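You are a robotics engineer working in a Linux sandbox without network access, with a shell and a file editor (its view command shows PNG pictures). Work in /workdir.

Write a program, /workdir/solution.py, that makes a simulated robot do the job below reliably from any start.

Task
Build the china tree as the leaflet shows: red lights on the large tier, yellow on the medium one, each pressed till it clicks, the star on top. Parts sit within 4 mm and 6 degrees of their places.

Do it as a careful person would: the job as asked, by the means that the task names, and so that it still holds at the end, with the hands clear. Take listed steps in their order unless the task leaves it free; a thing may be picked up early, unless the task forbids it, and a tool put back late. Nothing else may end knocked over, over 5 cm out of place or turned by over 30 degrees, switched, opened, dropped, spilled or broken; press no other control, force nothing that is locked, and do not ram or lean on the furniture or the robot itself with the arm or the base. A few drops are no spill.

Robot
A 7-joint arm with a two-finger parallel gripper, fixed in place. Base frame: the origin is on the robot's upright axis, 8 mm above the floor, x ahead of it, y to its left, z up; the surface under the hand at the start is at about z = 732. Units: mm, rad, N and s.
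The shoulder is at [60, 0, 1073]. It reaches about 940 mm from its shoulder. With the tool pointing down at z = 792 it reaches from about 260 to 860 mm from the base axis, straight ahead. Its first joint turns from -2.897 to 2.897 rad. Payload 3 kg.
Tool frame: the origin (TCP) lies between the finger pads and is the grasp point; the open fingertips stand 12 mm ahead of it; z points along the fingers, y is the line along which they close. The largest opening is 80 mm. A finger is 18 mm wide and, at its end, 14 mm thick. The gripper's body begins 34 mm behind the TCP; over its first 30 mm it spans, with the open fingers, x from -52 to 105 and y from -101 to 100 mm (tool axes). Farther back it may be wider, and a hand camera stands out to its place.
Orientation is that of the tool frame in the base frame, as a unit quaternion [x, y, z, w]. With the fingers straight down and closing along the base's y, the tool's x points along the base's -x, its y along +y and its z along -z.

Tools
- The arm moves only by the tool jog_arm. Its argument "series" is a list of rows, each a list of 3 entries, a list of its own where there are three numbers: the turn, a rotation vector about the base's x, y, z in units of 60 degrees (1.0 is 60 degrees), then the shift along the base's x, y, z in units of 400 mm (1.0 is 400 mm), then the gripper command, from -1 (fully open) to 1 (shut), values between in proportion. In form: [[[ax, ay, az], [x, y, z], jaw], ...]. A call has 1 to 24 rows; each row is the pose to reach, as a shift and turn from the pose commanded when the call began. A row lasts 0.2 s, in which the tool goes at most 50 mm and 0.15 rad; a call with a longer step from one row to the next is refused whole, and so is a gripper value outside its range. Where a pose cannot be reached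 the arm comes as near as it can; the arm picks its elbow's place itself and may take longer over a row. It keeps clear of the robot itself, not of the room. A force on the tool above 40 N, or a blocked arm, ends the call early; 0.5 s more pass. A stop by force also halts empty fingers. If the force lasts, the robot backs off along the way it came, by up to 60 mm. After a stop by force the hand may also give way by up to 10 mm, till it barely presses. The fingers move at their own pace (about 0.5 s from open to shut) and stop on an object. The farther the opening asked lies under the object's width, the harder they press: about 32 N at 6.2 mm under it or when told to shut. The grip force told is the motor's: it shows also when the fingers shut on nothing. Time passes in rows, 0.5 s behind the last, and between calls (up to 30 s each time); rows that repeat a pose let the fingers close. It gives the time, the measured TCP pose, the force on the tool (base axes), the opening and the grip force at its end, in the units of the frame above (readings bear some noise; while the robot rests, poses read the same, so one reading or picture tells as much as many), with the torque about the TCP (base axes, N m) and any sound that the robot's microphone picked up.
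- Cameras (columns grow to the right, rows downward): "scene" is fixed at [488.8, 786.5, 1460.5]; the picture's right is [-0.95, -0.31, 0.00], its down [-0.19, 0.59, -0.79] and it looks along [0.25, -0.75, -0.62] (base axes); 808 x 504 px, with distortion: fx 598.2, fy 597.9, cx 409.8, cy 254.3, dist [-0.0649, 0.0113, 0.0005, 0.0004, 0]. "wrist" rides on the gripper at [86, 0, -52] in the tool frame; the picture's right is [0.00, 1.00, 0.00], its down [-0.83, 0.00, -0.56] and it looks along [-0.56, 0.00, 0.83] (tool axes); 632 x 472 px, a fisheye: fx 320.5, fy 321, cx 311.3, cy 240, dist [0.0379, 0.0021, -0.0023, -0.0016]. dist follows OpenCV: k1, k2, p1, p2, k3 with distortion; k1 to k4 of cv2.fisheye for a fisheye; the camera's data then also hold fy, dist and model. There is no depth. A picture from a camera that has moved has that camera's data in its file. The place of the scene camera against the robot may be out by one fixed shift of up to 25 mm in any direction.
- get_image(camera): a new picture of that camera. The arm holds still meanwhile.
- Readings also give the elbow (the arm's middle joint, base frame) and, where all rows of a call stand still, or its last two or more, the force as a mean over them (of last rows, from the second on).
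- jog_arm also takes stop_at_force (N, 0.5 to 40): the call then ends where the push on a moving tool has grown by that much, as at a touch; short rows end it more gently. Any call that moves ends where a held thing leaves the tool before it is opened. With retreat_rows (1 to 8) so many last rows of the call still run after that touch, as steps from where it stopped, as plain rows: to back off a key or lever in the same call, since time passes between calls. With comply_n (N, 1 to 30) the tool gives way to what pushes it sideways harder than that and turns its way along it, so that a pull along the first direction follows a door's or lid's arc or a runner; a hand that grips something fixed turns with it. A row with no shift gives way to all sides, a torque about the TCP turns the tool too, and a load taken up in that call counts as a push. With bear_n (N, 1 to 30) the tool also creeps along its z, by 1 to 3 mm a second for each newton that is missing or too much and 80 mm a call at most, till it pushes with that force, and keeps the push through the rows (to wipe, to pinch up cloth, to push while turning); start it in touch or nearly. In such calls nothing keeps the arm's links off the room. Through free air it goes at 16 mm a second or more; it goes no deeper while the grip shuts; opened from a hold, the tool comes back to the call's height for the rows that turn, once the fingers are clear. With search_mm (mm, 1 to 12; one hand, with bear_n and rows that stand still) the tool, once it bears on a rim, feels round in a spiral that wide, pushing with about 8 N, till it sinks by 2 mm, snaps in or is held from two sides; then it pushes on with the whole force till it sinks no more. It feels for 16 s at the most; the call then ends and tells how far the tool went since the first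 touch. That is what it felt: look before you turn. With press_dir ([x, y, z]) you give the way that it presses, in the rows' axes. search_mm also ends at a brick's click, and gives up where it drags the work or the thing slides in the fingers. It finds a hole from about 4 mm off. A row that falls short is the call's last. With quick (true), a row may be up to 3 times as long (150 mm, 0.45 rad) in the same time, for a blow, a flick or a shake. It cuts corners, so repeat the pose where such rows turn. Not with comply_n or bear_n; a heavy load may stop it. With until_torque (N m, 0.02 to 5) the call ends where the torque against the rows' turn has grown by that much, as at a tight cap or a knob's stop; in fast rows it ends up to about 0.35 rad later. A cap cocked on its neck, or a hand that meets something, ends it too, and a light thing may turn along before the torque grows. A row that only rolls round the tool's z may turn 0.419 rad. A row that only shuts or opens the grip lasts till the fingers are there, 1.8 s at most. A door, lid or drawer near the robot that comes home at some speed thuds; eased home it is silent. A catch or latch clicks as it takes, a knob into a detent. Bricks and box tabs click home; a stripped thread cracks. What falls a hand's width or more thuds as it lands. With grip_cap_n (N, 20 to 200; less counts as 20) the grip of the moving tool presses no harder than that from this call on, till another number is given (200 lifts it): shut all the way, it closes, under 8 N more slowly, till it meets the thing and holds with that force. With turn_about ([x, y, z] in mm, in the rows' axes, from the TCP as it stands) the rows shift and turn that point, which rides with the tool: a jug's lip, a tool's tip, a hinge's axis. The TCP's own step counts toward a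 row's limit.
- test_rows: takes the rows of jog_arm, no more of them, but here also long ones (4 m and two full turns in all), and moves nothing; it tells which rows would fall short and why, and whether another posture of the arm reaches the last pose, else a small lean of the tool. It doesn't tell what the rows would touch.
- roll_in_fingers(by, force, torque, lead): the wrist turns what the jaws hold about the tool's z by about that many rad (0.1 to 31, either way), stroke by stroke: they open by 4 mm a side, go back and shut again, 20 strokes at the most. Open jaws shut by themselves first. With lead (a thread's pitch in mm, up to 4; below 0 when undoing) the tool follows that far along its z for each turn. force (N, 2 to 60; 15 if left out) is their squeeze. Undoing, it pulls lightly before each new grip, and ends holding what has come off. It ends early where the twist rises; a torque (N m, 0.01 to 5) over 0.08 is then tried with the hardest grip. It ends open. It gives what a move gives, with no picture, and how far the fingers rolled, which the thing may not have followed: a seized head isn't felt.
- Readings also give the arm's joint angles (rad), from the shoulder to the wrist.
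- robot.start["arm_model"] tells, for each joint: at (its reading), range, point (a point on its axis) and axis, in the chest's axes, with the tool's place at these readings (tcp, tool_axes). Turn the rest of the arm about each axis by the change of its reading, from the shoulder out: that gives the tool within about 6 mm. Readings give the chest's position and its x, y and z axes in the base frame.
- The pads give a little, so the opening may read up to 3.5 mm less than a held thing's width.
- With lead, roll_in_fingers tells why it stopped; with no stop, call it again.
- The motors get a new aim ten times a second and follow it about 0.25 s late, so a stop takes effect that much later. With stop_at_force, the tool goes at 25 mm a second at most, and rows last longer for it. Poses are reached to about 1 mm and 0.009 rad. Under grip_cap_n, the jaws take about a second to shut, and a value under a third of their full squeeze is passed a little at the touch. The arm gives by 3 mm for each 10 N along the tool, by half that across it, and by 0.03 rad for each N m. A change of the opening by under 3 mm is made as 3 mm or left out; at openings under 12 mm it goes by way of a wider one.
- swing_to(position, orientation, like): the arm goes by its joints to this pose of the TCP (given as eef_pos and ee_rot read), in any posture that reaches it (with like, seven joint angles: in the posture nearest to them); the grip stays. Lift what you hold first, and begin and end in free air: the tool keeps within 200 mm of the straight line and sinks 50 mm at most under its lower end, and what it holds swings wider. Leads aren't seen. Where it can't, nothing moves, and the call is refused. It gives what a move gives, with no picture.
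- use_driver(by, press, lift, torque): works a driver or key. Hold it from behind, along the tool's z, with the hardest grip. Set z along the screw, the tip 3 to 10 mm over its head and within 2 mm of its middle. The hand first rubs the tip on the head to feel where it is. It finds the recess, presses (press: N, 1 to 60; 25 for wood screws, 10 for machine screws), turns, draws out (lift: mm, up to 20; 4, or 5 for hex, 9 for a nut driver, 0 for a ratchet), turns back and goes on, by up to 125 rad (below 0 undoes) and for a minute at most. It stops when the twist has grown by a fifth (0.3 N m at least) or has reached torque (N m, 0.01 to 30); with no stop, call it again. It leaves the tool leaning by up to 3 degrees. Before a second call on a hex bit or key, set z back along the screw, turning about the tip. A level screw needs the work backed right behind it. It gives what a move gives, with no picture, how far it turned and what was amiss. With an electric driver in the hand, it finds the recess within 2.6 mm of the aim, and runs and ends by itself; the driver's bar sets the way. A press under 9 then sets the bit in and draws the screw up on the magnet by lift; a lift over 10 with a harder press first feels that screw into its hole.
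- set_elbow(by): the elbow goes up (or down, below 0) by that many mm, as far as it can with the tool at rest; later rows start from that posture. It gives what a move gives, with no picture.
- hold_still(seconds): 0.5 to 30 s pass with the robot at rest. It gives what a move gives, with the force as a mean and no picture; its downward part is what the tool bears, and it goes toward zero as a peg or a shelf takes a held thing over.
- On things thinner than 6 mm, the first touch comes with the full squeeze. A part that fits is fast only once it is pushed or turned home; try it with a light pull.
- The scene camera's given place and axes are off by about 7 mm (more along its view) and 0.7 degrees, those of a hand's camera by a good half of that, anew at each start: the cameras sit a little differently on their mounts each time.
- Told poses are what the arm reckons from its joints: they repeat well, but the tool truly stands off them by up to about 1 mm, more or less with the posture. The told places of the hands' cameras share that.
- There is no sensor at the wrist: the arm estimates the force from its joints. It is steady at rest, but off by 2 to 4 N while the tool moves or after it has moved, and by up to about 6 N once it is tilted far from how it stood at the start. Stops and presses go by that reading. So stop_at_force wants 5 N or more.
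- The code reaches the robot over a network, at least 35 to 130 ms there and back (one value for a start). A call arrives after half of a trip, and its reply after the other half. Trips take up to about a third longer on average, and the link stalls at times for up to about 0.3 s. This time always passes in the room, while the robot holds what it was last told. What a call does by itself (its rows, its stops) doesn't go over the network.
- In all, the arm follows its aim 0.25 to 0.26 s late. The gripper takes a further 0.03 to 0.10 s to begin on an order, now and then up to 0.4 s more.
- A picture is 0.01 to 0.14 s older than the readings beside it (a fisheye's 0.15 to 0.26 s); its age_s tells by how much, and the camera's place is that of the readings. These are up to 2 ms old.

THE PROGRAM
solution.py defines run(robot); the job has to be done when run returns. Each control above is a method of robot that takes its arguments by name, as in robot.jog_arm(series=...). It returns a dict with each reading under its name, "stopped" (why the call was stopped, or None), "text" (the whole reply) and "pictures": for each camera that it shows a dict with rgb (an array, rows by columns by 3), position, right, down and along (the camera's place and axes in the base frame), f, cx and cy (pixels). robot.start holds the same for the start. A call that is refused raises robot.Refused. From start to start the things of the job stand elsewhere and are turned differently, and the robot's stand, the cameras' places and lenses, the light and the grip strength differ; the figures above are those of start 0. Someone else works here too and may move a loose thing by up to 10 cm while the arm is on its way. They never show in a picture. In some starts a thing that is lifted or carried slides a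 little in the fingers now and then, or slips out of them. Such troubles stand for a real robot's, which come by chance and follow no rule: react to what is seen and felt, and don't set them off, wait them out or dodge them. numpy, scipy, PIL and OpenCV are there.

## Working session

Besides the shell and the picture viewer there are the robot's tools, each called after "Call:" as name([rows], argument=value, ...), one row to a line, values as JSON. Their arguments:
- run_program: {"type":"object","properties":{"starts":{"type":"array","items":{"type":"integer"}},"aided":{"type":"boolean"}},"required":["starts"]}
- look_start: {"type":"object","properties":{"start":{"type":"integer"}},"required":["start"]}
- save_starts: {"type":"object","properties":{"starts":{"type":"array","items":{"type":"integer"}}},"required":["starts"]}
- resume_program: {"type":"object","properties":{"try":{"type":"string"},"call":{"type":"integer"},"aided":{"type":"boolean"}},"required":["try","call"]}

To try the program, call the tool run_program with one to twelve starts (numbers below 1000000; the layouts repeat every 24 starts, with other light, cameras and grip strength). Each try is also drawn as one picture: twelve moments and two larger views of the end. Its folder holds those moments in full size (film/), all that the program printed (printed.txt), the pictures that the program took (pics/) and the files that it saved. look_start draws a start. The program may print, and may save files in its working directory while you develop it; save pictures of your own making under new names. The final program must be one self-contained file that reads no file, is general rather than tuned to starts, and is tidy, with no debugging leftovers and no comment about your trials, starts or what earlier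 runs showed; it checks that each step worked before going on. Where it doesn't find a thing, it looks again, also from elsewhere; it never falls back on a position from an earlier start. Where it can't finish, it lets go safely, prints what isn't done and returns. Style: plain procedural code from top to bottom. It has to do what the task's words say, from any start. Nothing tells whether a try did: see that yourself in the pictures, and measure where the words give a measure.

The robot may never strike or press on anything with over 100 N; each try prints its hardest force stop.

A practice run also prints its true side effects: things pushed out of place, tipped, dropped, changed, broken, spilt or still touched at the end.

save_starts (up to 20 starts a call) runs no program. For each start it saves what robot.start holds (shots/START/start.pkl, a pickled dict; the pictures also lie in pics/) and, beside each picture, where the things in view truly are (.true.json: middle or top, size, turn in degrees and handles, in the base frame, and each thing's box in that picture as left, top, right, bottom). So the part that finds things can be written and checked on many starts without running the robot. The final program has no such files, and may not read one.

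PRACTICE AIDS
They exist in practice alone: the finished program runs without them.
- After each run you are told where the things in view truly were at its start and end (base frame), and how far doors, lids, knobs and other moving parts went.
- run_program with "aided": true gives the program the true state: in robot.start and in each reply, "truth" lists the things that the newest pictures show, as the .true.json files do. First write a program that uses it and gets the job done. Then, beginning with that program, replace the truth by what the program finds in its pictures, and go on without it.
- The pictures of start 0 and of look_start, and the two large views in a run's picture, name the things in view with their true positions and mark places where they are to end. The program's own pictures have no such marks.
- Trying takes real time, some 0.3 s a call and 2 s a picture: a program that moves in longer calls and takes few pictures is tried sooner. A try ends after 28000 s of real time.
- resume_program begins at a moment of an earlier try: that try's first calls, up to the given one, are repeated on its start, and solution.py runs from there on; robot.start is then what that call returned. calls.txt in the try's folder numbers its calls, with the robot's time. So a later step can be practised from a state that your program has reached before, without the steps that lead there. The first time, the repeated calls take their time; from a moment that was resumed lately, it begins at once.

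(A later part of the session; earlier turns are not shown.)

```bash
cd /workdir && cat src/a_head.py src/c_hand.py src/d_move.py
```

```text
"""Build the china tree in the order of its leaflet.

The hand camera finds and measures every part. A lying light is taken with the
hand leaning over it, turned upright and started in its socket while the tier
still stands firm on the table. Once the tier is stacked, one fingertip presses
each light till it clicks, while the other keeps the tier from tipping.
Units are mm, rad and N, in the base frame.
"""
from contextlib import suppress

import cv2
import numpy as np
from scipy import ndimage
from scipy.optimize import least_squares
from scipy.spatial.transform import Rotation

DEG = np.pi / 180
UP = np.array([0.0, 0.0, 1.0])

# The parts. A tier's origin is the middle of its foot; it has eight lobes, and its
# sockets lie on its x and y axes. A light's or the star's origin is its shoulder.
RIM_RADIUS = {"large": 92.2, "medium": 63.8, "small": 38.9}
RIM_HEIGHT = 9.5
SOCKET_RADIUS = {"large": 89.3, "medium": 62.4}
SOCKET_HEIGHT = 24.0
SEAT_HEIGHT = {"large": 34.0, "medium": 58.0, "small": 54.0, "star": 84.0}
NECK = {"plinth": (20, 74), "large": (53, 73), "medium": (39, 69), "small": (20, 81)}  # width, height
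PROFILE = {  # height over radius
    "plinth": ([0, 10, 11, 27, 28, 55, 74], [87, 84, 45, 45, 34, 28, 12]),
    "large": ([0, 26.5, 27, 34, 80, 97, 105], [78, 78, 58, 57, 24, 24, 8]),
    "medium": ([0, 19.5, 20, 26, 53, 70, 75], [74, 74, 54, 53, 24, 24, 8]),
    "small": ([0, 10, 11, 41, 49], [84, 84, 66, 10, 8]),
}
LIGHTS = ("red", "yellow")
COLOUR = {"large": "red", "medium": "yellow"}
LIGHT_RADIUS = 6.2
LIGHT_SHAPE = np.array([[-10, 2.4], [-9, 3], [-6, 3], [-3, 3], [-0.1, 3], [0, 6.1], [3, 6.2], [7, 6.2], [11, 6.2],
                        [14.5, 5.9], [18, 4.9], [20, 4.1], [22, 3.2], [24, 2.2], [26.3, 1], [27, 0.1]])
LYING = np.array([[0.0, 0, 1], [1, 0, 0], [0, 1, 0]])
STAR_RADIUS = 26.0
MIDDLE = 28.0  # the star's middle, and about that of a tier
STEM = {"red": 10.0, "yellow": 10.0, "star": 13.0}
BLOCK_SIZE = np.array([220.0, 75.0, 20.0])
BLOCK_HOLES = np.array([[x, y, 20.0] for y in (-20, 20) for x in (-83.6, -45.5, -7.5, 30.6)])
STAR_HOLE = np.array([82.0, 0.0, 20.0])
RESTS_ON = {"large": "plinth", "medium": "large", "small": "medium", "star": "small"}
TABLE_ABOUT = 738.0

# The hand, and how it holds things.
CAMERA = np.array([86.0, 0.0, -52.0])
FINGERTIP = 12.3
TILTS = np.array([0, -45, -35, -25, -12, 12, 24]) * DEG
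PICK_LEAN = 50 * DEG
UPRIGHT_TILT = np.pi / 2 - PICK_LEAN
START_DEPTH = 4.8
STAR_GRIP = 31.0
LEDGE = {"large": (33.0, 58.0), "medium": (-24.0, 54.0)}  # where a fingertip holds a tier down: toward the socket, up
STRADDLE = {"large": (29.8, 39.0), "medium": (41.6, 80.0)}  # the tool's distance from there, and its opening

arm = {}     # the robot, its kinematics, the commanded pose and the last reading
eye = {}     # the table's colour and the camera mount's error
world = {}   # the table's height, the parts and the map of everything else


class Trouble(Exception):
    """A step did not work out."""


class NoRoom(Trouble):
    """The hand cannot get at something."""


# ---------------------------------------------------------------- geometry

def unit(v):
    v = np.asarray(v, float)
    return v / (np.linalg.norm(v, axis=-1, keepdims=True) + 1e-12)


def turn(vector):
    return Rotation.from_rotvec(vector).as_matrix()


def turn_z(angle):
    return turn(np.multiply.outer(angle, UP))


def level(angle):
    """The level unit vector(s) at this heading."""
    return np.stack([np.cos(angle), np.sin(angle), np.zeros_like(angle, float)], -1)


def heading(v):
    return np.arctan2(v[..., 1], v[..., 0])


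def apart(a, b):
    """Distance seen from above."""
    return np.linalg.norm((a - b)[..., :2], axis=-1)


def wrap(angle, period=2 * np.pi):
    return (angle + period / 2) % period - period / 2


def circle(count):
    return np.arange(count) * 2 * np.pi / count


def combinations(*values):
    return [v.ravel() for v in np.meshgrid(*values, indexing="ij")]


def tool_axes(azimuth, tilt):
    """Tool orientation(s) with the camera looking toward azimuth. With a positive tilt the
    fingers point that way too; with a negative one the hand leans that way."""
    return turn_z(azimuth) @ turn(np.multiply.outer(np.pi - np.asarray(tilt), [0, 1.0, 0]))


def new_part(kind, position, axes, state="loose"):
    return {"kind": kind, "pos": np.array(position, float), "axes": axes, "state": state}


def on_part(part, points):
    return np.asarray(points) @ part["axes"].T + part["pos"]


def yaw_of(part):
    return heading(part["axes"][:, 0])


def lean_of(part):
    return np.arccos(np.clip(part["axes"][2, 2], -1, 1))


def rim(kind, count, outward=0.0):
    angle = circle(count)
    radius = RIM_RADIUS[kind] * (1 + 0.05 * np.cos(8 * angle)) + outward
    return level(angle) * radius[:, None] + RIM_HEIGHT * UP


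def star_turns():
    """The turns that take the star's top point to each of its five points."""
    return turn(np.outer(circle(5), [0, 1, 0]))


def middle_of(part):
    return on_part(part, (8.5 if part["kind"] in LIGHTS else MIDDLE) * UP)


def sockets(kind):
    return level(circle(4)) * SOCKET_RADIUS[kind] + SOCKET_HEIGHT * UP


# ---------------------------------------------------------------- keeping clear of things

def box_points(xs, ys, zs):
    return np.stack(combinations(xs, ys, zs), -1).astype(float)


def finger_pieces(opening):
    """Points on the two pads and the two knuckles, in the tool frame."""
    pad = box_points([-9, 0, 9], [0, 7, 14], [FINGERTIP, 2, -8])
    knuckle = np.concatenate([box_points([-10, 10], [y - 10, y], [z])
                              for y, z in ((15, -8), (20, -17), (26, -26), (26, -35))])
    return [(piece + [0, opening / 2, 0]) * [1, side, 1] for piece in (pad, knuckle) for side in (-1, 1)]


def hand_points(opening):
    """Points of the whole hand in the tool frame, and the room that each needs round it."""
    camera = np.array([[x, y, z] for x, z in ((98, -51), (112, -71), (77, -65), (55, -82)) for y in (-14, 0, 14)])
    pieces = [(np.concatenate(finger_pieces(opening)), 1),
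              (box_points([-20, 0, 20], np.linspace(-100, 100, 15), [-35]), 4),
              (box_points([0], np.linspace(-80, 80, 9), [-60, -90]), 28),
              (box_points([-53, -33], [-17, 0, 17], [-47, -66, -84]), 4),
              (camera, 4),
              (box_points([0], [0], [-140, -175, -210]), 56),
              (box_points([0], [-65], [-135]), 34)]
    return np.concatenate([p for p, _ in pieces]), np.concatenate([np.full(len(p), room) for p, room in pieces])


def profile_distances(kind):
    radius, height = np.mgrid[:260, :260]
    solid = height <= np.interp(radius, *PROFILE[kind], right=-1)
    return ndimage.distance_transform_edt(~solid) - ndimage.distance_transform_edt(solid)


PROFILE_DISTANCE = {kind: profile_distances(kind) for kind in PROFILE}


def distance_to(part, points):
    local = (points - part["pos"]) @ part["axes"]
    radius, height = np.hypot(local[..., 0], local[..., 1]), local[..., 2]
    if part["kind"] in PROFILE:
        return PROFILE_DISTANCE[part["kind"]][tuple(np.clip(np.rint([radius, height]), 0, 259).astype(int))]
    if part["kind"] in LIGHTS:
        body = np.hypot(radius, height - np.clip(height, 3, 15)) - LIGHT_RADIUS
        return np.minimum(body, np.hypot(radius, height - np.clip(height, -8, 24)) - 3)
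    size = BLOCK_SIZE if part["kind"] == "block" else np.array([56, 20, 56])
    beyond = abs(local - size[2] / 2 * UP) - size / 2
    return np.linalg.norm(np.maximum(beyond, 0), axis=-1) + np.minimum(beyond.max(-1), 0)


def all_parts():
    named = [world[kind] for kind in (*PROFILE, "block", "star") if kind in world]
    return [part for part in named + world["lights"] if part["state"] != "held"]


def lying_parts():
    return [part for part in all_parts() if part["state"] == ("loose" if part["kind"] in LIGHTS else "fallen")]


def map_lookup(values, points):
    cell = np.rint((points - world["map corner"]) / 10).astype(int)[..., :values.ndim]
    return values[tuple(np.moveaxis(np.clip(cell, 0, np.array(values.shape) - 1), -1, 0))]


def room_to_edge(points):
    """How far these points are inside the bare table top."""
    return map_lookup(world["table map"], points)


def distance_to_all(points, ignore=()):
    distance = map_lookup(world["room map"], points)
    low, high = points.reshape(-1, 3).min(0), points.reshape(-1, 3).max(0)
    for part in all_parts():
        near = np.linalg.norm(part["pos"] - np.clip(part["pos"], low, high)) < (60 if part["kind"] in LIGHTS else 200)
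        if near and not any(part is other for other in ignore):
            distance = np.minimum(distance, distance_to(part, points))
    return distance


def in_sight(camera, spot, room=0.5):
    """Whether the line from the camera to a spot passes all but the lying parts with this much room."""
    ray = spot + np.outer(np.arange(8, 200, 3), unit(camera - spot))
    return distance_to_all(ray, lying_parts()).min() > room


def map_room(pictures):
    """Carve the space over the table: a point that is seen against bare table or floor is empty."""
    grid = level_grid(world["centre"], 800, 10)
    known = np.min([distance_to(part, grid * [1, 1, 0] + part["pos"] * UP) for part in all_parts()], 0) < 40
    bare = ndimage.binary_closing(np.fmax.reduce(looks_like(pictures, "wood", grid)) > 0.5, iterations=2) | known
    labels, _ = ndimage.label(ndimage.binary_opening(bare, iterations=2))
    bare = labels == np.bincount(labels[known]).argmax()
    solid = ~bare & (apart(grid, arm["shoulder"]) > 500)
    layers = []
    for height in range(0, 300, 10):
        points = grid[solid] + height * UP
        wood, warm, red = (looks_like(pictures, colour, points) for colour in ("wood", "teak", "red"))
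        empty = ((wood > 0.7) | (warm > 0.9) & (red < 0.6)).any(0)
        solid[solid] = ~empty & ~np.isnan(wood).all(0) if height == 0 else ~empty
        layers.append(ndimage.binary_opening(solid, np.ones((2, 2))))
    voxels = np.pad(np.stack(layers, -1), ((0, 0), (0, 0), (0, 14)))
    world["map corner"] = grid[0, 0]
    world["table map"] = 10 * ndimage.distance_transform_edt(bare)
    world["room map"] = 10 * ndimage.distance_transform_edt(~voxels) - 14


def hand_gap(positions, axes, opening, ignore=()):
    """The free room round the hand at each pose; the table counts only where the body would touch it."""
    local, room = hand_points(opening)
    points = positions[:, None] + local @ axes.transpose(0, 2, 1)
    gap = (distance_to_all(points, ignore) - room).min(1)
    over_table = (points[..., 2] - world["table"] - room)[:, room > 1].min(1)
    return np.where(over_table < -1, -1, gap)


def arm_gap(joints):
    """The free room round the wrist and the forearm."""
    _, _, pivots, axes = forward(joints)
    elbow, wrist = pivots[:, 3], pivots[:, 5]
    points = np.stack([wrist + 60 * axes[:, 5], wrist - 60 * axes[:, 5]]
                      + [wrist + share * (elbow - wrist) for share in (0, 0.2, 0.4, 0.6)], 1)
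    return np.minimum(distance_to_all(points), points[..., 2] - world["table"]).min(1) - 75


# ---------------------------------------------------------------- the arm's postures

def forward(joints):
    """The tool's place and axes, and each joint's pivot and axis, for rows of joint angles."""
    rotation, shift = np.eye(3), np.zeros((len(joints), 3))
    pivots, axes = [], []
    for pivot, axis, angle in zip(arm["pivots"], arm["joint axes"], (joints - arm["model angles"]).T):
        pivots.append(rotation @ pivot + shift)
        rotation = rotation @ turn(np.outer(angle, axis))
        axes.append(rotation @ axis)
        shift = pivots[-1] - rotation @ pivot
    return rotation @ arm["model tcp"] + shift, rotation @ arm["model axes"], np.stack(pivots, 1), np.stack(axes, 1)


def inverse(positions, axes, joints=None):
    """Joint angles, with the elbow up, for rows of tool poses, and which of the poses are reached."""
    low, high = arm["limits"]
    if joints is None:
        joints = np.tile([0, 0.5, 0, 1.9, 0, 0.7, 0], (len(positions), 1))
        joints[:, 0] = heading(positions - 200 * axes[:, :, 2] - arm["shoulder"])
        yaw = np.arctan2(-axes[:, 1, 0] - axes[:, 0, 1], axes[:, 1, 1] - axes[:, 0, 0])
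        middle = (low[6] + high[6]) / 2
        joints[:, 6] = middle + wrap(joints[:, 0] - yaw - middle)
    joints = np.clip(joints, low, high)
    for _ in range(30):
        tcp, tool, pivots, joint_axes = forward(joints)
        error = np.hstack([(positions - tcp) / 400, Rotation.from_matrix(axes @ tool.transpose(0, 2, 1)).as_rotvec()])
        effect = np.concatenate([np.cross(joint_axes, tcp[:, None] - pivots) / 400, joint_axes], 2)
        ease = np.clip(np.minimum(joints - low, high - joints) / 0.15, 0.02, 1) * [1, 1, 0.05, 1, 1, 1, 1]
        eased = effect * ease[..., None]
        step = (eased @ np.linalg.solve(effect.transpose(0, 2, 1) @ eased + 2e-4 * np.eye(6), error[..., None]))[..., 0]
        joints = np.clip(joints + step / np.maximum(1, abs(step).max(1, keepdims=True) / 0.4), low, high)
    return joints, np.linalg.norm(error, axis=1) < 0.003


def rank(positions, axes, cost, opening, hover, ignore=(), near=None):
    """The poses that the hand can come down to from a height of hover, the best first."""
    positions = np.broadcast_to(positions, (len(axes), 3))
    index = np.flatnonzero(np.linalg.norm(positions - 207 * axes[:, :, 2] - arm["shoulder"], axis=1) < 810)
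    if len(index):
        gap = hand_gap(positions[index], axes[index], opening, ignore)
        index, gap = index[gap > 0], gap[gap > 0]
    if not len(index):
        return []
    positions, axes, cost = positions[index], axes[index], np.broadcast_to(cost, len(axes))[index]
    below, reached = inverse(positions, axes)
    above, reached_above = inverse(positions + hover * UP, axes, below)
    good = reached & reached_above & (abs(above - below).max(1) < 0.7) & (arm_gap(below) > 0)
    good &= (hand_gap(positions + hover * UP, axes, 80, ignore) > 0) & (abs(below[:, 0]) < 2.05)
    for refused in arm["refused"]:
        good &= abs(above - refused).max(1) > 0.3
    near = np.array(arm["reading"]["joint angles"]) if near is None else near
    low, high = arm["limits"]
    cost = (cost + 4 * ramp(gap, 10, 0) ** 2 + 3 * abs(below[:, 2]) + 6 * ramp(below[:, 3], 1.2, 0.5)
            + 3 * ramp(abs(below[:, 0]), 1.5, 2) + 2 * ramp(np.minimum(below - low, high - below)[:, 4:].min(1), 0.3, 0)
            + abs(above - near) @ [0.1, 0.1, 0.1, 0.1, 0.3, 0.3, 0.2])
    return [{"pos": positions[i], "axes": axes[i], "hover": hover, "joints": above[i], "cost": cost[i],
             "index": index[i]} for i in np.argsort(cost) if good[i]]


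def best(poses, purpose):
    if not poses:
        raise NoRoom("no room or reach to " + purpose)
    return poses[0]


# ---------------------------------------------------------------- moving

def begin(robot):
    start, model = robot.start, robot.start["arm_model"]
    chest, origin = np.array(start["chest axes"], float), np.array(start["chest position"], float)
    limits = np.array(model["range"], float).T + [[0.12], [-0.12]]
    limits[0, 3] = 0.55
    for state in (arm, eye, world):
        state.clear()
    arm.update({"robot": robot, "reading": start, "opening": 80.0, "held": None, "clicks": 0, "refused": [],
                "limits": limits,
                "pivots": np.array(model["point"]) @ chest + origin,
                "joint axes": unit(np.array(model["axis"]) @ chest),
                "model angles": np.array(model["at"]),
                "model tcp": np.array(model["tcp"]) @ chest + origin,
                "model axes": Rotation.from_matrix((np.array(model["tool_axes"]) @ chest).T).as_matrix()})
    arm["shoulder"] = arm["pivots"][0]
    arm["pos"], arm["axes"] = tool_pose()
    eye["mount"] = np.zeros(6)
    world.update({"table": TABLE_ABOUT, "lights": []})


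def tool_pose():
    return np.array(arm["reading"]["eef_pos"], float), Rotation.from_quat(arm["reading"]["ee_rot"]).as_matrix()


def note(reply):
    """Keep a reading, carry the held part along in the model, and notice when it is gone."""
    arm["reading"] = reply
    arm["clicks"] += "snap" in str(reply.get("heard"))
    if arm["held"]:
        part, (position, axes) = arm["held"], tool_pose()
        set_pose(part, {"pos": position + axes @ arm["held pos"], "axes": axes @ arm["held axes"]})
        if reply["gripper_width"] < 0.3 * arm["held width"] or "left the tool" in (reply["stopped"] or ""):
            part["state"], arm["held"] = "fallen" if part["kind"] in RESTS_ON else "loose", None
            arm["reading"] = arm["robot"].hold_still(seconds=1.5)
            arm["pos"], arm["axes"] = tool_pose()
            raise Trouble(f"the {part['kind']} part slipped out of the fingers")


def move(position, axes=None, opening=None, pace=40.0, force=None, give=8.0):
    """Go straight to a pose, pace mm a row. With a force, stop at a touch and tell whether there was one."""
    axes = arm["axes"] if axes is None else axes
    arm["opening"] = arm["opening"] if opening is None else opening
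    shift = position - arm["pos"]
    rotation = Rotation.from_matrix(axes @ arm["axes"].T).as_rotvec()
    count = int(np.clip(np.ceil(max(np.linalg.norm(shift) / pace, np.linalg.norm(rotation) / 0.1)), 1, 24))
    rows = [[(rotation * share / (60 * DEG)).tolist(), (shift * share / 400).tolist(), float(1 - arm["opening"] / 40)]
            for share in np.arange(1, count + 1) / count]
    reply = arm["robot"].jog_arm(series=rows, **({"stop_at_force": force} if force else {}))
    touched = bool(force) and "the force on the tool" in (reply["stopped"] or "")
    if touched:
        position = arm["pos"] + unit(shift) * (unit(shift) @ (reply["eef_pos"] - arm["pos"]))
    arm["pos"], arm["axes"] = np.array(position, float), axes
    note(reply)
    if reply["stopped"] and not touched or np.linalg.norm(reply["eef_pos"] - arm["pos"]) > give:
        arm["pos"], arm["axes"] = tool_pose()
        if not arm["held"]:
            arm["opening"] = min(80, reply["gripper_width"] + 6)
        raise Trouble(f"the hand was held up ({reply['stopped']})")
    return touched


def rise(by, **options):
    return move(arm["pos"] + by * UP, **options)


def set_opening(opening):
    move(arm["pos"], opening=opening)


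def feel_down(height, beyond, force=6.0, slack=1.5):
    """Lower the tool gently till it touches, expecting that at this height; tell how far above it ends."""
    touches = 0
    while touches < 4 and arm["pos"][2] > height - beyond + 0.01:
        before = arm["pos"][2]
        if rise(max(height - beyond - before, -48), pace=2.0, force=force):
            touches += 1
            if arm["pos"][2] < height + slack or before - arm["pos"][2] < 1:
                break
    return tool_pose()[0][2] - height


def held_points():
    part = arm["held"]
    if part["kind"] in PROFILE:
        points = (level(circle(24)) * np.linspace(0, PROFILE[part["kind"]][0][-1], 5)[:, None, None]).reshape(-1, 3)
    else:
        half, top = (STAR_RADIUS, MIDDLE + STAR_RADIUS) if part["kind"] == "star" else (5, 27)
        points = box_points([-half, 0, half], [-5, 5], [-STEM[part["kind"]], 8, top])
    return points @ arm["held axes"].T + arm["held pos"]


def path_gap(joints):
    positions, axes, _, _ = forward(joints)
    gap = min(hand_gap(positions, axes, 80).min(), arm_gap(joints).min() + 10)
    lowest = held_points() if arm["held"] else finger_pieces(80)[0]
    points = positions[:, None] + np.concatenate([lowest, hand_points(80)[0]]) @ axes.transpose(0, 2, 1)
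    return min(gap, distance_to_all(points[:, :len(lowest)]).min(), points[..., 2].min() - world["table"] - 10)


def swing(position, axes, joints, splits=3):
    """Go to a pose by the joints; a way that the arm refuses is tried in halves."""
    try:
        reply = arm["robot"].swing_to(position=position.tolist(), like=joints.tolist(),
                                      orientation=Rotation.from_matrix(axes).as_quat().tolist())
    except arm["robot"].Refused:
        if not splits:
            raise
        middle = (joints + arm["reading"]["joint angles"]) / 2
        positions, tools, _, _ = forward(middle[None])
        swing(positions[0], tools[0], middle, splits - 1)
        return swing(position, axes, joints, splits - 1)
    arm["pos"], arm["axes"] = position, axes
    note(reply)
    if reply["stopped"]:
        arm["pos"], arm["axes"] = tool_pose()
        raise Trouble(f"the arm was held up ({reply['stopped']})")


def travel(pose):
    """Go up as far as is needed, swing over, and come down to hover over the pose."""
    ends = np.array([arm["pos"], pose["pos"] + pose["hover"] * UP])
    axes = np.array([arm["axes"], pose["axes"]])
    joints = np.array([arm["reading"]["joint angles"], pose["joints"]])
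    for floor in world["table"] + np.arange(60, 480, 20):
        raised = np.maximum(ends, [-np.inf, -np.inf, floor])
        joints, reached = inverse(raised, axes, joints)
        raised[~reached] = forward(joints)[0][~reached]
        if path_gap(np.linspace(*joints, 40)) > 15:
            break
    else:
        raise Trouble("no free way for the arm")
    if raised[0, 2] > ends[0, 2] + 0.5:
        move(raised[0], pace=25)
    if not arm["held"] and arm["opening"] < 77:
        set_opening(80)
    try:
        swing(raised[1], axes[1], joints[1])
    except arm["robot"].Refused:
        arm["refused"].append(pose["joints"])
        raise
    if raised[1, 2] > ends[1, 2] + 0.5:
        move(ends[1], pace=25)


def take_picture():
    note(arm["robot"].hold_still(seconds=0.5))
    raw = arm["robot"].get_image(camera="wrist")["pictures"]["wrist"]
    return develop(dict(raw, hand=(*tool_pose(), arm["reading"]["gripper_width"])))


def look_down_on(point, distance):
    """Take a picture of a point from as nearly above it as can be."""
    azimuth, tilt, farther = combinations(circle(12), np.array([-50, -36, -22, -8]) * DEG, [0, 50, 100])
    axes = tool_axes(azimuth, tilt)
    ahead = CAMERA + np.outer(distance + farther, [-np.sin(22 * DEG), 0, np.cos(22 * DEG)])
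    positions = point - np.einsum("nij,nj->ni", axes, ahead)
    travel(best(rank(positions, axes, 8 * abs(tilt + 22 * DEG) + farther / 40, 80, 0), "look"))
    return take_picture()


def hold(part):
    position, axes = tool_pose()
    part["state"] = "held"
    arm.update({"held": part, "held pos": (part["pos"] - position) @ axes, "held axes": axes.T @ part["axes"],
                "held width": arm["reading"]["gripper_width"]})


def grasp(part, position, axes, opening, width, touch=False):
    """Come down from the hover, to a touch of the fingertips if asked, and shut; tell whether the part is held."""
    hover = arm["pos"]
    move(position + 35 * UP, axes, opening, pace=20)
    above = feel_down(position[2], 3 if touch else 0)
    if above < 2.5:
        if touch:
            rise(1.0)
        set_opening(0)
        if -4 < arm["reading"]["gripper_width"] - width < 2.5:
            part["pos"] = part["pos"] + touch * above * UP
            part["pos"] += (tool_pose()[0] - middle_of(part)) @ axes[:, 1] * axes[:, 1]
            arm["grasp axes"] = axes
            hold(part)
            return True
        set_opening(opening)
    rise(hover[2] - arm["pos"][2], pace=15)
    return False


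def release(state, widen=12.0):
    arm["held"]["state"], arm["held"] = state, None
    set_opening(min(80, arm["reading"]["gripper_width"] + widen))


def tool_for(position, axes):
    """The tool pose(s) that bring the held part to the given pose(s)."""
    tool = axes @ arm["held axes"].T
    return position - tool @ arm["held pos"], tool


def peck(position, axes, depth, offsets, force=6.0, slack=2.0):
    """Lower the held part into a seat of this depth, trying one sideways offset after another."""
    for offset in offsets:
        move(position + offset + (depth + 4) * UP, axes, pace=20)
        above = feel_down(position[2], 12, force, slack)
        if -7 < above < slack:
            return
        rise(max(position[2] + depth + 4 - arm["pos"][2], 4), pace=15)
        if not 0 < above < depth + 3:
            break
    raise Trouble(f"the {arm['held']['kind']} part does not go into its seat")


def search_pattern(along, across, azimuth=0.0):
    """Offsets in an ellipse with these half axes, the nearest first."""
    row, column = combinations(np.arange(-4, 5), np.arange(-6, 7))
    offsets = 1.6 * np.stack([column + row % 2 / 2, row * 0.87, 0 * row], -1)
    size = np.hypot(offsets[:, 0] / along, offsets[:, 1] / across)
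    return offsets[np.argsort(size)[:np.sum(size <= 1)]] @ turn_z(azimuth).T
```

```bash
cd /workdir && cat src/f_job.py
```

```text
# ---------------------------------------------------------------- the plinth and the tiers

def plan_carrying(part, picks, targets, opening, hover, costs=0):
    """Pairs of poses for taking a part and for bringing it to one of the targets (position, axes), the best first."""
    positions, axes = (np.array(column) for column in zip(*targets))
    turns, plans = axes @ part["axes"].T, []
    for pick in picks[:16]:
        places = rank(positions + turns @ (pick["pos"] - part["pos"]), turns @ pick["axes"], costs, opening, hover,
                      [part], pick["joints"])
        plans += [(pick, place) for place in places[:1]]
    return sorted(plans, key=lambda plan: plan[0]["cost"] + 2 * plan[1]["cost"])


def neck_grasps(part):
    """Ways to take the plinth or a tier by its neck: from above, or from the side if it lies."""
    width, height = NECK[part["kind"]]
    tilts = np.arange(-64, 17, 8) if lean_of(part) < 60 * DEG else np.arange(-90, 79, 6)
    azimuth, tilt, short = combinations(heading(UP @ part["axes"]) + circle(24), tilts * DEG, [0, 9])
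    axes = part["axes"] @ tool_axes(azimuth, tilt)
    positions = on_part(part, np.outer(height + 5 * abs(tilt) * np.cos(tilt), UP)
                        - (short * np.sin(tilt))[:, None] * level(azimuth))
    lowest = (np.concatenate(finger_pieces(width + 20)) @ axes[:, 2].T).min(0)
    raised = np.maximum(world["table"] + 1.5 - lowest - positions[:, 2], 0)
    cost = 4 * abs(tilt) + 4 * np.maximum(tilt, 0) + raised + short
    picks = rank(positions + np.outer(raised, UP), axes, cost, width + 20, 70, [part])
    return [pick for pick in picks if raised[pick["index"]] < 9]


def take_china(part, targets, costs=0):
    """Take the plinth or a tier by its neck, and give the planned pose for putting it down."""
    width = NECK[part["kind"]][0]
    for _ in range(4):
        plans = plan_carrying(part, neck_grasps(part), targets, width + 20, 70, costs)
        pick, place = best(plans, f"move the {part['kind']} part")
        travel(pick)
        before = dict(part)
        moved = 0 if part["state"] == "fallen" else measure(part, take_picture())
        if moved < 10 and abs(wrap(yaw_of(part) - yaw_of(before))) < 10 * DEG:
            if grasp(part, pick["pos"] + part["pos"] - before["pos"], pick["axes"], width + 20, width):
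                return place
            break
    raise Trouble(f"the {part['kind']} part cannot be taken")


def room_for_tree(spot):
    return distance_to_all(spot + 40 * UP, [world["plinth"], world["large"], *world["lights"]]) > 104


def place_plinth():
    """Draw the plinth nearer if it stands at the end of the arm's reach, by 42 mm at most where that will do.
    It is carried to another place only if the tree cannot be built otherwise."""
    plinth = world["plinth"]
    measure(plinth, look_down_on(plinth["pos"], 230))
    distance, inward = apart(plinth["pos"], arm["shoulder"]), heading(arm["shoulder"] - plinth["pos"])
    too_far = max(min(distance - 715, 42 - plinth.get("drawn", 0)), distance - 755)
    for shift, angle in zip(*combinations(np.arange(too_far, 12, -8), [0, 20, -20, 40, -40])):
        target = plinth["pos"] + shift * level(inward + angle * DEG)
        swept = np.linspace(plinth["pos"], target, 5)[1:, None] + 74 * level(circle(60)) + 8 * UP
        if distance_to_all(swept, [plinth]).min() > 8 and room_for_tree(target):
            take_china(plinth, [(target, plinth["axes"])])
            plinth["drawn"] = 42
            position, _ = tool_for(target, plinth["axes"])
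            rise(6)
            move(position + 6 * UP, pace=10)
            feel_down(position[2], 3, 9)
            release("loose", 20)
            break
    if apart(plinth["pos"], arm["shoulder"]) > 795 or not room_for_tree(plinth["pos"]):
        spots = free_spots(115, [plinth])
        put_on_table(plinth, [(spot, plinth["axes"]) for spot in spots[np.argsort(apart(spots, plinth["pos"]))[:4]]])


def seat_of(kind):
    """Where a tier belongs: position, yaw, and the turn after which it looks the same."""
    below = world[RESTS_ON[kind]]
    yaw = heading(below["pos"] - arm["shoulder"]) if kind == "large" else yaw_of(below)
    return below["pos"] + SEAT_HEIGHT[kind] * UP, yaw + 45 * DEG, (45 if kind == "small" else 90) * DEG


def is_seated(kind):
    tier, (position, yaw, period) = world[kind], seat_of(kind)
    in_line = kind == "large" or abs(wrap(yaw_of(tier) - yaw, period)) < 3.5 * DEG
    in_place = np.linalg.norm(tier["pos"] - position) < 3.5 and lean_of(tier) < 3 * DEG
    return tier["state"] == "fitted" and in_place and in_line


def seat_tier(tier):
    """Put a tier on the part below it, or lift it and put it back if it sits badly or has to be turned."""
    kind = tier["kind"]
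    below = world[RESTS_ON[kind]]
    if tier["state"] == "loose":
        measure(below, look_down_on(below["pos"], 230))
    position, yaw, period = seat_of(kind)
    targets = [(position, turn_z(angle)) for angle in yaw + np.arange(0, 6.28, period)]
    margin = 8 * level(heading(position - arm["shoulder"]))
    in_reach = [sum(len(ready_to_press(dict(tier, pos=position + off, axes=axes))) for off in (-margin, margin))
                for _, axes in targets]
    place = take_china(tier, targets, -10 * np.array(in_reach))
    depth = PROFILE[below["kind"]][1][0] - SEAT_HEIGHT[kind]
    travel(dict(place, hover=depth + 18))
    found, _, quality = fit(tier, [take_picture()], (3, 3, 3, 0, 0, 3), reaches=(14, 6, 3, 2))
    if quality > 0.55:
        set_pose(tier, found)
        hold(tier)
    peck(*tool_for(*targets[place["index"]]), depth, search_pattern(3.5, 3.5), force=9)
    release("fitted", 20)
    below["state"] = "fitted"
    rise(70, pace=25)
    set_opening(80)
    measure(tier, take_picture())


def put_on_table(part, targets):
    """Move a tier to one of these free places (position, axes)."""
    place = take_china(part, targets)
    travel(place)
    position, axes = tool_for(*targets[place["index"]])
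    move(position + 20 * UP, axes, pace=20)
    feel_down(position[2], 4, 9)
    release("loose", 20)
    set_pose(part, {"pos": targets[place["index"]][0], "axes": targets[place["index"]][1]})
    rise(70, pace=25)


# ---------------------------------------------------------------- the lights

def over_table(spots, azimuth, tilt):
    """Where the tilted tool is with its fingertips on the table and its pads beside these spots of a lying part."""
    height = FINGERTIP * np.cos(tilt) + 9 * abs(np.sin(tilt)) - LIGHT_RADIUS
    return spots - 3 * np.sin(tilt)[:, None] * level(azimuth) + np.outer(height, UP)


def light_grasps(light):
    """Ways to take a lying light, as arrays: position, axes, cost and whether it is taken end to end.
    The first way is the one that leans over its tip."""
    ways = [(0, 0, -PICK_LEAN, 10.7, 0)]
    ways += [(quarter, skew, tilt, along, 0) for quarter in (0, 2) for tilt in TILTS
             for along, skew in ((7, 0), (2, 0), (12, 0), (7, -20), (7, 20))]
    ways += [(quarter, skew, tilt, 8.5, aside) for quarter in (1, 3) for tilt in TILTS
             for aside in np.linspace(-5.6, 5.6, 9) for skew in range(-18, 19, 6) if abs(aside) + abs(skew) / 3 < 7.7]
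    quarter, skew, tilt, along, aside = np.array(ways).T
    axis = light["axes"][:, 2]
    azimuth = heading(axis) + (90 * quarter + skew) * DEG
    positions = over_table(light["pos"] + np.outer(along, axis) + aside[:, None] * level(azimuth), azimuth, tilt)
    endwise = quarter % 2 == 1
    cost = abs(tilt) + abs(along - 7) / 5 + abs(aside) / 3 + abs(skew) / 10 + 5 * endwise
    return positions, tool_axes(azimuth, tilt), cost, endwise


def leaning_grasp(light):
    positions, axes, _, _ = light_grasps(light)
    return [pose for pose in rank(positions[:1], axes[:1], 0, 22, 85, [light]) if pose["cost"] < 5]


def approach(light, pose):
    """Hover over a grasp and find the lying light again; tell whether it still lies as it did."""
    camera = pose["pos"] + pose["hover"] * UP + pose["axes"] @ CAMERA
    hidden = not all(in_sight(camera, on_part(light, along * UP), room) for along, room in ((-9, 2), (7, 5), (26, 1)))
    if not hidden:
        travel(pose)
    picture = look_down_on(middle_of(light), 200) if hidden else take_picture()
    others = [middle_of(other) for other in lights_of(light["kind"]) if other is not light]
    found = [new for new in find_lights(light["kind"], [picture], middle_of(light), 140)
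             if all(apart(middle_of(new), other) > 8 for other in others)]
    if not found:
        raise Trouble(f"a {light['kind']} light is not where it was")
    new = min(found, key=lambda new: apart(middle_of(new), middle_of(light)))
    same = apart(middle_of(new), middle_of(light)) < 4 and new["axes"][:, 2] @ light["axes"][:, 2] > np.cos(9 * DEG)
    light.update(pos=new["pos"], axes=new["axes"])
    if same and hidden:
        travel(pose)
    return same


def plan_laying(light, position, axes):
    """Where to lay a light, held by the tool at this pose, so that it is easy to take with a leaning hand."""
    block, spots = world["block"], free_spots(42)
    cost = (apart(spots, block["pos"]) / 300 + 3 * ramp(distance_to(block, spots), 130, 60)
            + 3 * ramp(apart(spots, world["plinth"]["pos"]), 260, 140) + 2 * ramp(room_to_edge(spots), 160, 70))
    index, yaw = combinations(np.argsort(cost)[:30], circle(12))
    laid_axes = turn_z(yaw) @ LYING
    laid = spots[index] + LIGHT_RADIUS * UP - 8.5 * level(yaw)
    over, leaning, _, _ = light_grasps(new_part(light["kind"], np.zeros(3), LYING))
    wrists = laid + 130 * level(yaw)
    cost = cost[index] + 3 * ramp(apart(wrists, world["plinth"]["pos"]), 260, 160)
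    picks = rank(laid + turn_z(yaw) @ over[0], turn_z(yaw) @ leaning[0], cost, 40, 85, [light])[:60]
    chosen = [pick["index"] for pick in picks]
    if not chosen:
        return []
    axis = light["axes"][:, 2]
    down = abs(axis[2]) * axes[:, 2] - UP
    down = unit(down - down @ axis * axis)
    flatten = turn(np.arccos(-down[2]) * unit(np.cross(UP, down)))
    turns = turn_z(yaw[chosen] - heading(flatten @ axis)) @ flatten
    return rank(laid[chosen] + turns @ (position - light["pos"]), turns @ axes, [pick["cost"] for pick in picks],
                50, 45, [light])


def lay_down(light):
    pose = best(plan_laying(light, *tool_pose()), "lay a light down")
    travel(pose)
    move(pose["pos"] + 14 * UP, pace=20)
    feel_down(pose["pos"][2], 3)
    release("loose")
    light["pos"][2] = world["table"] + LIGHT_RADIUS
    rise(20, pace=10)


def ways_to_take(light):
    positions, axes, cost, endwise = light_grasps(light)
    ways = []
    for group, opening, width, extra in ((~endwise, 24, 12.4, 0), (~endwise, 17, 12.4, 1.5), (endwise, 46, 37, 0)):
        ways += [dict(pose, opening=opening, width=width)
                 for pose in rank(positions[group], axes[group], cost[group] + extra, opening, 85, [light])]
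    return sorted(ways, key=lambda way: way["cost"])


def shift_block(light):
    """Draw the block a little away from a light that lies against it, with the fingertips on its top."""
    block = world["block"]
    beside = (middle_of(light) - block["pos"]) @ block["axes"] * [1, 1, 0]
    away = turn_z(yaw_of(block)) @ unit(np.clip(beside, -BLOCK_SIZE / 2, BLOCK_SIZE / 2) - beside)
    if apart(block["pos"] + 25 * away, block.setdefault("home", block["pos"])) > 40:
        return
    along, azimuth = combinations([0, -26, 12], yaw_of(block) + circle(8))
    positions = on_part(block, np.outer(along, [1, 0, 0]) + (BLOCK_SIZE[2] + FINGERTIP) * UP)
    pose = best(rank(positions, tool_axes(azimuth, 0), abs(along) / 20, 30, 60, [block]), "shift the block")
    travel(pose)
    rise(-40, opening=30, pace=10)
    if abs(feel_down(pose["pos"][2], 4)) < 3:
        move(arm["pos"] + 5 * pressing())
        move(arm["pos"] + 27 * away, pace=3, give=20)
        set_pose(block, dict(block, pos=block["pos"] + 25 * away))
    rise(65, pace=15)
    set_opening(80)
    measure(block, take_picture())


def move_aside(light):
    """Take a light whichever way it can be taken, and lay it in the open."""
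    block = world["block"]
    for tries in range(6):
        against_block = distance_to(block, middle_of(light)) < 25 and light["pos"][2] < world["table"] + 12
        if against_block and (tries == 3 or not ways_to_take(light)):
            shift_block(light)
        pose = best(ways_to_take(light), f"take a {light['kind']} light")
        if approach(light, pose):
            ways = [way for way in ways_to_take(light) if np.trace(way["axes"].T @ pose["axes"]) > 2.7]
            if ways and grasp(light, ways[0]["pos"], ways[0]["axes"], ways[0]["opening"], ways[0]["width"], touch=True):
                return lay_down(light)
    raise Trouble(f"a {light['kind']} light cannot be taken")


def clear_round_plinth():
    """Take away the lights that the growing tree would cover or shut in."""
    outward = unit((world["plinth"]["pos"] - arm["shoulder"]) * [1, 1, 0])
    for light in lights_of("yellow", "loose"):
        offset = middle_of(light) - world["plinth"]["pos"]
        if apart(offset, outward * np.clip(offset @ outward, 0, 200)) < 175 and ways_to_take(light):
            move_aside(light)


def check_held(light, picture):
    """Find a held light's stem in a picture, and allow for any slide in the fingers."""
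    shifts = level_grid(0, 13, 0.2)[..., :2] @ [tool_pose()[1][:, 1], light["axes"][:, 2]]
    seen = sample(picture[light["kind"]], project(picture, on_part(light, -5 * UP) + shifts))
    aside, along, _ = np.moveaxis(abs(level_grid(0, 5.6, 0.2)), -1, 0)
    score = mean_under(seen, (aside < 3.1) & (along < 5.1)) - mean_under(seen, (aside > 3.1) & (along < 5.1))
    score[abs(shifts @ tool_pose()[1][:, 1]) > 2] = 0
    shift = shifts.reshape(-1, 3)[score.argmax()]
    if score.max() < 0.3 or np.linalg.norm(shift) > 6:
        raise Trouble(f"a {light['kind']} light has slid in the fingers")
    light["pos"] = light["pos"] + shift
    hold(light)


def take_lying(light):
    """Take a lying light with the hand leaning over its tip, so that it can be turned upright."""
    for _ in range(8):
        poses = leaning_grasp(light)
        if not poses:
            move_aside(light)
            continue
        if approach(light, poses[0]):
            positions, axes, _, _ = light_grasps(light)
            if grasp(light, positions[0], axes[0], 22, 2 * LIGHT_RADIUS, touch=True):
                return
    raise Trouble(f"a {light['kind']} light cannot be taken")


def take_from_block(part, pick, width):
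    """Draw a standing light or the star out of the block."""
    offset = pick["pos"] - part["pos"]
    travel(pick)
    picture = take_picture()
    if measure(world["block"], picture) > 6:
        raise Trouble("the block has moved")
    there = stands_in(part["kind"], [picture], part["pos"])
    if not there or not grasp(part, part["pos"] + offset, pick["axes"], width + 10, width):
        part["state"] = "fallen" if part["kind"] == "star" else "standing" if there else "loose"
< truncated lines 301-320 >
...* np.pi / 2, 0)


def lever_poses(tier, socket):
    """Poses from which the hand can rock onto the light in a socket."""
    poses, ignore = [], [world[tier["kind"]], *lights_on(tier)]
    for side in (1, -1):
        positions, axes = (np.array(column) for column in zip(*[lever(tier, socket, side, tip) for tip in (36, 24)]))
        for pose in rank(positions[:1], axes[:1], 0, STRADDLE[tier["kind"]][1], 45, ignore):
            rocked, reached = inverse(positions[1:] - 12 * UP, axes[1:], pose["joints"][None])
            if reached[0] and rocked[0, 3] > 0.75:
                poses.append(dict(pose, side=side))
    return sorted(poses, key=lambda pose: pose["cost"])


def ready_to_press(tier):
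    """The tier's lights that have not clicked yet and can be reached."""
    return [light for light in sorted(lights_on(tier), key=lambda light: light["socket"])
            if light["state"] == "started" and lever_poses(tier, light["socket"])]


def free_sockets(tier):
    return sorted(set(range(4)) - {light["socket"] for light in lights_on(tier)})


def socket_poses(tier, which, ignore=()):
    """The best pose for starting a light in each of these sockets, with the tilted hand facing the tier.
    The most awkward socket comes first; there are no poses unless all of them are reached."""
    socket, bearing = combinations(which, np.arange(-75, 76, 7.5) * DEG)
    holes = on_part(tier, sockets(tier["kind"])[socket])
    azimuth = heading(tier["pos"] - holes) + bearing
    poses = {}
    for pose in rank(holes - 8.7 * level(azimuth) + 19 * UP, tool_axes(azimuth, UPRIGHT_TILT), bearing ** 2, 22, 95,
                     ignore, near=np.array([0, 0, 0, 2, 0, 0.7, -0.8])):
        pose.update(socket=socket[pose["index"]], azimuth=azimuth[pose["index"]])
        poses.setdefault(pose["socket"], pose)
    return list(poses.values())[::-1] if len(poses) == len(which) else []


def bring_to_hand(tier):
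    """Move a tier to a place on the table where the hand gets at all of its sockets."""
    spots = free_spots(PROFILE[tier["kind"]][0][-1] + 25, [tier] + lights_on(tier))
    cost = (abs(apart(spots, arm["shoulder"]) - 510) / 20 + apart(spots, tier["pos"]) / 300
            + 4 * ramp(abs(heading(spots - arm["shoulder"])), 1.0, 1.7)
            + 6 * ramp(distance_to_all(spots + 5 * UP, [tier] + lights_on(tier)) - RIM_RADIUS[tier["kind"]], 140, 30))
    before, places = dict(tier), []
    for i in np.argsort(cost)[:30]:
        for yaw in heading(spots[i] - arm["shoulder"]) + np.array([0, 45]) * DEG:
            set_pose(tier, {"pos": spots[i], "axes": turn_z(yaw)})
            poses = socket_poses(tier, range(4), lights_on(tier))
            places += [dict(tier, cost=cost[i] + 2 * pose["cost"]) for pose in poses[:1]]
    set_pose(tier, before)
    place = best(sorted(places, key=lambda place: place["cost"]), f"work on the {tier['kind']} tier")
    put_on_table(tier, [(place["pos"], place["axes"] @ quarter) for quarter in turn_z(circle(4))])


def stem_showing(light, picture):
    """How much of a held light's stem is seen, in mm."""
    points = on_part(light, np.outer(np.linspace(-9.75, -0.25, 20), UP))
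    return 10 * np.mean(sample(picture[light["kind"]], project(picture, points)) > 0.4)


def push_in(mouth):
    """Push a held light into a socket in small steps, unless it stands on the rim; tell how deep it goes."""
    feel_down(mouth[2] + 1.5, 0)
    unloaded, depths = arm["reading"]["wrist_force"][2], []
    for step in range(12):
        depths.append(mouth[2] - tool_pose()[0][2])
        stuck = step == 3 and depths[3] - depths[1] < 0.6 or arm["reading"]["wrist_force"][2] - unloaded > 12
        if stuck or depths[-1] > START_DEPTH - 1.05:
            break
        move(arm["pos"] + min(1.6, START_DEPTH + 0.3 - depths[-1]) * pressing(), give=15)
    move(arm["pos"] - (tool_pose()[0][2] - arm["pos"][2]) * pressing())
    return depths[-1]


def start_in_socket(light, tier):
    """Push the held light's stem just far enough into a free socket to stay there."""
    for _ in range(3):
        pose = best(socket_poses(tier, free_sockets(tier)), "reach a socket")
        travel(pose)
        picture = take_picture()
        if measure(tier, picture) < 5:
            break
    hole, clicks = on_part(tier, sockets(tier["kind"])[pose["socket"]]), arm["clicks"]
    for offset in search_pattern(5, 1.7, pose["azimuth"]):
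        check_held(light, picture)
        mouth = tool_pose()[0] + hole - light["pos"] + offset + STEM[light["kind"]] * UP
        move(mouth + 25 * UP, pace=20)
        depth = push_in(mouth)
        if depth > START_DEPTH - 1.2 and stem_showing(light, take_picture()) < 7.5:
            release("fitted" if arm["clicks"] > clicks else "started", 9)
            light.update(pos=hole, axes=np.eye(3), holder=tier["kind"], socket=pose["socket"])
            return rise(35, pace=10)
        move(mouth + 25 * UP, pace=5)
        if abs(depth) > 2:
            break
        picture = take_picture()
    raise Trouble(f"a {light['kind']} light does not go into its socket")


def pressing():
    """The way to drive the yielding arm so that it pushes straight down."""
    reach = arm["pos"] - arm["shoulder"]
    return -UP - np.interp(np.hypot(*reach[:2]), [600, 720, 800], [0.3, 0.23, 0.14]) * level(heading(reach))


def set_upright(light, tier, side, picture):
    """If a light leans in or out in its socket, stroke its tip upright with one fingertip."""
    outward = unit((light["pos"] - tier["pos"]) * [1, 1, 0])
    lean = np.clip(tip_offset(light, picture) @ outward, -4.5, 4.5)
    if abs(lean) > 2:
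        position, axes = lever(tier, light["socket"], side, 27)
        for aside, up in ((lean, 12), (lean, 4), (-lean, 4), (-lean, 12)):
            move(position + aside / 2 * outward + up * UP, axes, pace=2)


def press_home(light, tier):
    """Bear on the tier's ledge with one finger, and rock the hand till the other clicks the light home."""
    for _ in range(3):
        pose = best(lever_poses(tier, light["socket"]), "press a light")
        travel(pose)
        picture = take_picture()
        if measure(tier, picture) < 5:
            break
    if not stands_in(light["kind"], [picture], light["pos"] + 5 * UP):
        raise Trouble(f"a {light['kind']} light does not stand in its socket")
    rest, rest_axes = lever(tier, light["socket"], pose["side"], 35.5)
    move(rest + 30 * UP, rest_axes, STRADDLE[tier["kind"]][1], pace=5)
    set_upright(light, tier, pose["side"], picture)
    move(rest + 15 * UP, rest_axes, pace=5)
    above = feel_down(rest[2], 4)
    clicks, drive = arm["clicks"], above * UP + 9 * pressing()
    for force, tip in ((17, 26), (21, 25.3), (25, 24.6), (28, 24), (30, 24)) if abs(above) < 3 else ():
        with suppress(Trouble):
            move(rest + drive, rest_axes, pace=3, give=25)
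            felt = np.array(arm["reading"]["wrist_force"])
            drive += 0.12 * felt * [1, 1, 0] + np.clip(0.5 * (force - felt[2]), -3, 3) * pressing()
            position, axes = lever(tier, light["socket"], pose["side"], tip)
            move(position + drive, axes, pace=0.5, give=25)
        if arm["clicks"] > clicks:
            light["state"] = "fitted"
            break
    move(rest + max(above, 0) * UP, rest_axes, pace=4)
    rise(30, pace=15)
    if light["state"] != "fitted":
        raise Trouble(f"a {light['kind']} light does not click")


def start_light(tier):
    """Start one more light in a tier while that stands on the table."""
    colour, poses = COLOUR[tier["kind"]], socket_poses(tier, free_sockets(tier))
    if tier["state"] != "loose" or not poses or poses[0]["cost"] > 8.5 and not lights_on(tier):
        bring_to_hand(tier)
    loose = lights_of(colour, "loose")
    lights = (lights_of(colour, "standing") or list(filter(leaning_grasp, loose))
              or list(filter(ways_to_take, loose)) or loose)
    if not lights:
        raise Trouble(f"a {colour} light is missing")
    if lights[0]["state"] == "standing":
        take_standing(lights[0])
    else:
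        take_lying(lights[0])
    start_in_socket(lights[0], tier)


# ---------------------------------------------------------------- the star

def star_grasps(star):
    """Ways to take a fallen star: by its faces, or across two of its points."""
    points = star["axes"] @ star_turns()
    lines = np.vstack([star["axes"][:, 1], points[:, :, 0]])
    spots = middle_of(star) + np.vstack([-3 * UP, 8 * points[:, :, 2] + 3.5 * UP])
    picks = []
    for number, (line, spot) in enumerate(zip(lines, spots)):
        side, tilt = combinations([1, -1], TILTS)
        azimuth, width = heading(line) - side * np.pi / 2, 49 if number else 7.5
        roll = turn(level(azimuth) * (side * np.arcsin(line[2]))[:, None])
        positions = spot + np.einsum("nij,nj->ni", roll, over_table(0, azimuth, tilt))
        picks += [dict(pick, width=width, square=number < 2)
                  for pick in rank(positions, roll @ tool_axes(azimuth, tilt), abs(tilt), width + 12, 70, [star])]
    return sorted(picks, key=lambda pick: pick["cost"])


def take_fallen_star(star, targets):
    """Take the star for the top of the tree; where it is too hemmed in for that, move it into the open."""
    picks = star_grasps(star)
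    plans = plan_carrying(star, [pick for pick in picks if pick["square"]], targets, 62, 35)
    pick, place = plans[0] if plans else (best(picks, "take the star"), None)
    travel(pick)
    if not grasp(star, pick["pos"], pick["axes"], pick["width"] + 12, pick["width"]) or not place:
        raise Trouble("the star has to be taken anew")
    return place


def take_standing_star(star, targets):
    azimuth, tilt = combinations(yaw_of(star) + circle(2), np.array([0, -10, -20]) * DEG)
    picks = rank(star["pos"] + STAR_GRIP * UP, tool_axes(azimuth, tilt), 8 * abs(tilt), 18, 70, [star])
    pick, place = best(plan_carrying(star, picks, targets, 20, 35), "bring the star to the top")
    take_from_block(star, pick, 7.5)
    return place


def fit_star():
    star, small = world["star"], world["small"]
    if small["state"] != "fitted":
        add_tier("small")
    targets = [(small["pos"] + SEAT_HEIGHT["star"] * UP, axes) for axes in turn_z(yaw_of(world["medium"]) + circle(4))]
    if star["state"] != "fitted":
        standing = star["state"] == "standing"
        place = take_standing_star(star, targets) if standing else take_fallen_star(star, targets)
        travel(place)
        if standing:
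            measure(small, take_picture())
        position, axes = tool_for(small["pos"] + SEAT_HEIGHT["star"] * UP, targets[place["index"]][1])
        peck(position, axes, STEM["star"], search_pattern(5, 2.5, heading(axes[:, 1]) + np.pi / 2), force=12)
        release("fitted")
        rise(60, pace=15)
    if not stands_in("star", [look_down_on(targets[0][0], 190)], targets[0][0]):
        star["state"] = "fallen"
        raise Trouble("the star does not stand on the top")


# ---------------------------------------------------------------- the job

def put_away():
    """Set whatever is in the hand down on a free spot of the table."""
    part = arm["held"]
    if not part:
        return
    if part["kind"] in LIGHTS:
        return lay_down(part)
    spots = free_spots(PROFILE[part["kind"]][0][-1] + 15 if part["kind"] in PROFILE else 70)
    index, yaw = combinations(np.argsort(apart(spots, arm["pos"]))[:20], circle(12))
    height = -(held_points() @ arm["grasp axes"][2]).min()
    poses = rank(spots[index] + max(height, 15) * UP, turn_z(yaw) @ arm["grasp axes"], 0, 80, 40)
    travel(best(poses, f"put the {part['kind']} part down"))
    feel_down(poses[0]["pos"][2], 6, 9, 8)
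    release("fallen" if part["kind"] in RESTS_ON else "loose", 20)
    rise(70, pace=20)


def add_tier(kind):
    """Put a tier on the tree and click its lights home; what is already done is passed over."""
    tier = world[kind]
    while kind in COLOUR and free_sockets(tier):
        start_light(tier)
    if world["plinth"]["state"] == tier["state"] == "loose":
        clear_round_plinth()
        place_plinth()
    if kind != "large" and world[RESTS_ON[kind]]["state"] != "fitted":
        add_tier(RESTS_ON[kind])
    for _ in range(5):
        if is_seated(kind):
            for light in ready_to_press(tier):
                press_home(light, tier)
            inspect(tier)
            if kind in COLOUR and free_sockets(tier):
                raise Trouble(f"a {COLOUR[kind]} light has come out")
            if is_seated(kind) and all(light["state"] == "fitted" for light in lights_on(tier)):
                return
        seat_tier(tier)
    raise Trouble(f"the {kind} tier cannot be finished")


def take_down():
    """Take the tiers off the tree again if they hem in something that lies beside it."""
    spots = [middle_of(part) for part in lying_parts()]
    if not any(apart(spot, world["plinth"]["pos"]) < 230 and spot[2] < world["table"] + 60 for spot in spots):
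        return
    for kind in ("small", "medium", "large"):
        if world[kind]["state"] == "fitted":
            spots = free_spots(PROFILE[kind][0][-1] + 20)
            spots = spots[np.argsort(-distance_to_all(spots + 5 * UP))[:8]]
            put_on_table(world[kind], [(spot, axes) for spot in spots for axes in turn_z(circle(8))])


def attempt(name, step, *arguments):
    """Do a step; after trouble, empty the hand, look over the table again and go on with it."""
    troubles = []
    while len(troubles) < 10 and (len(troubles) < 5 or len(set(map(str, troubles[-5:]))) > 1):
        try:
            if troubles:
                put_away()
            if troubles and step is not survey:
                survey()
                if [type(trouble) for trouble in troubles[-2:]] == [NoRoom, NoRoom]:
                    take_down()
            step(*arguments)
            return True
        except (Trouble, arm["robot"].Refused, ValueError) as trouble:
            print(f"{name}: {trouble}")
            troubles.append(trouble)
    return False


def withdraw():
    """Set down whatever is still held, and take the open hand clear of the work."""
    with suppress(Trouble, arm["robot"].Refused):
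        put_away()
    with suppress(Trouble, arm["robot"].Refused):
        if arm["held"]:
            feel_down(world["table"], 0, slack=np.inf)
            release("loose")
        rise(np.clip(world["table"] + 380 - arm["pos"][2], 20, 150), pace=20)


def run(robot):
    begin(robot)
    steps = [("finding the parts", survey),
             ("the large tier with the red lights", add_tier, "large"),
             ("the medium tier with the yellow lights", add_tier, "medium"),
             ("the small tier", add_tier, "small"),
             ("the star", fit_star)]
    while steps and attempt(*steps[0]):
        steps.pop(0)
    withdraw()
    print("Not done: " + ", ".join(step[0] for step in steps) if steps else "The tree is built.")
```

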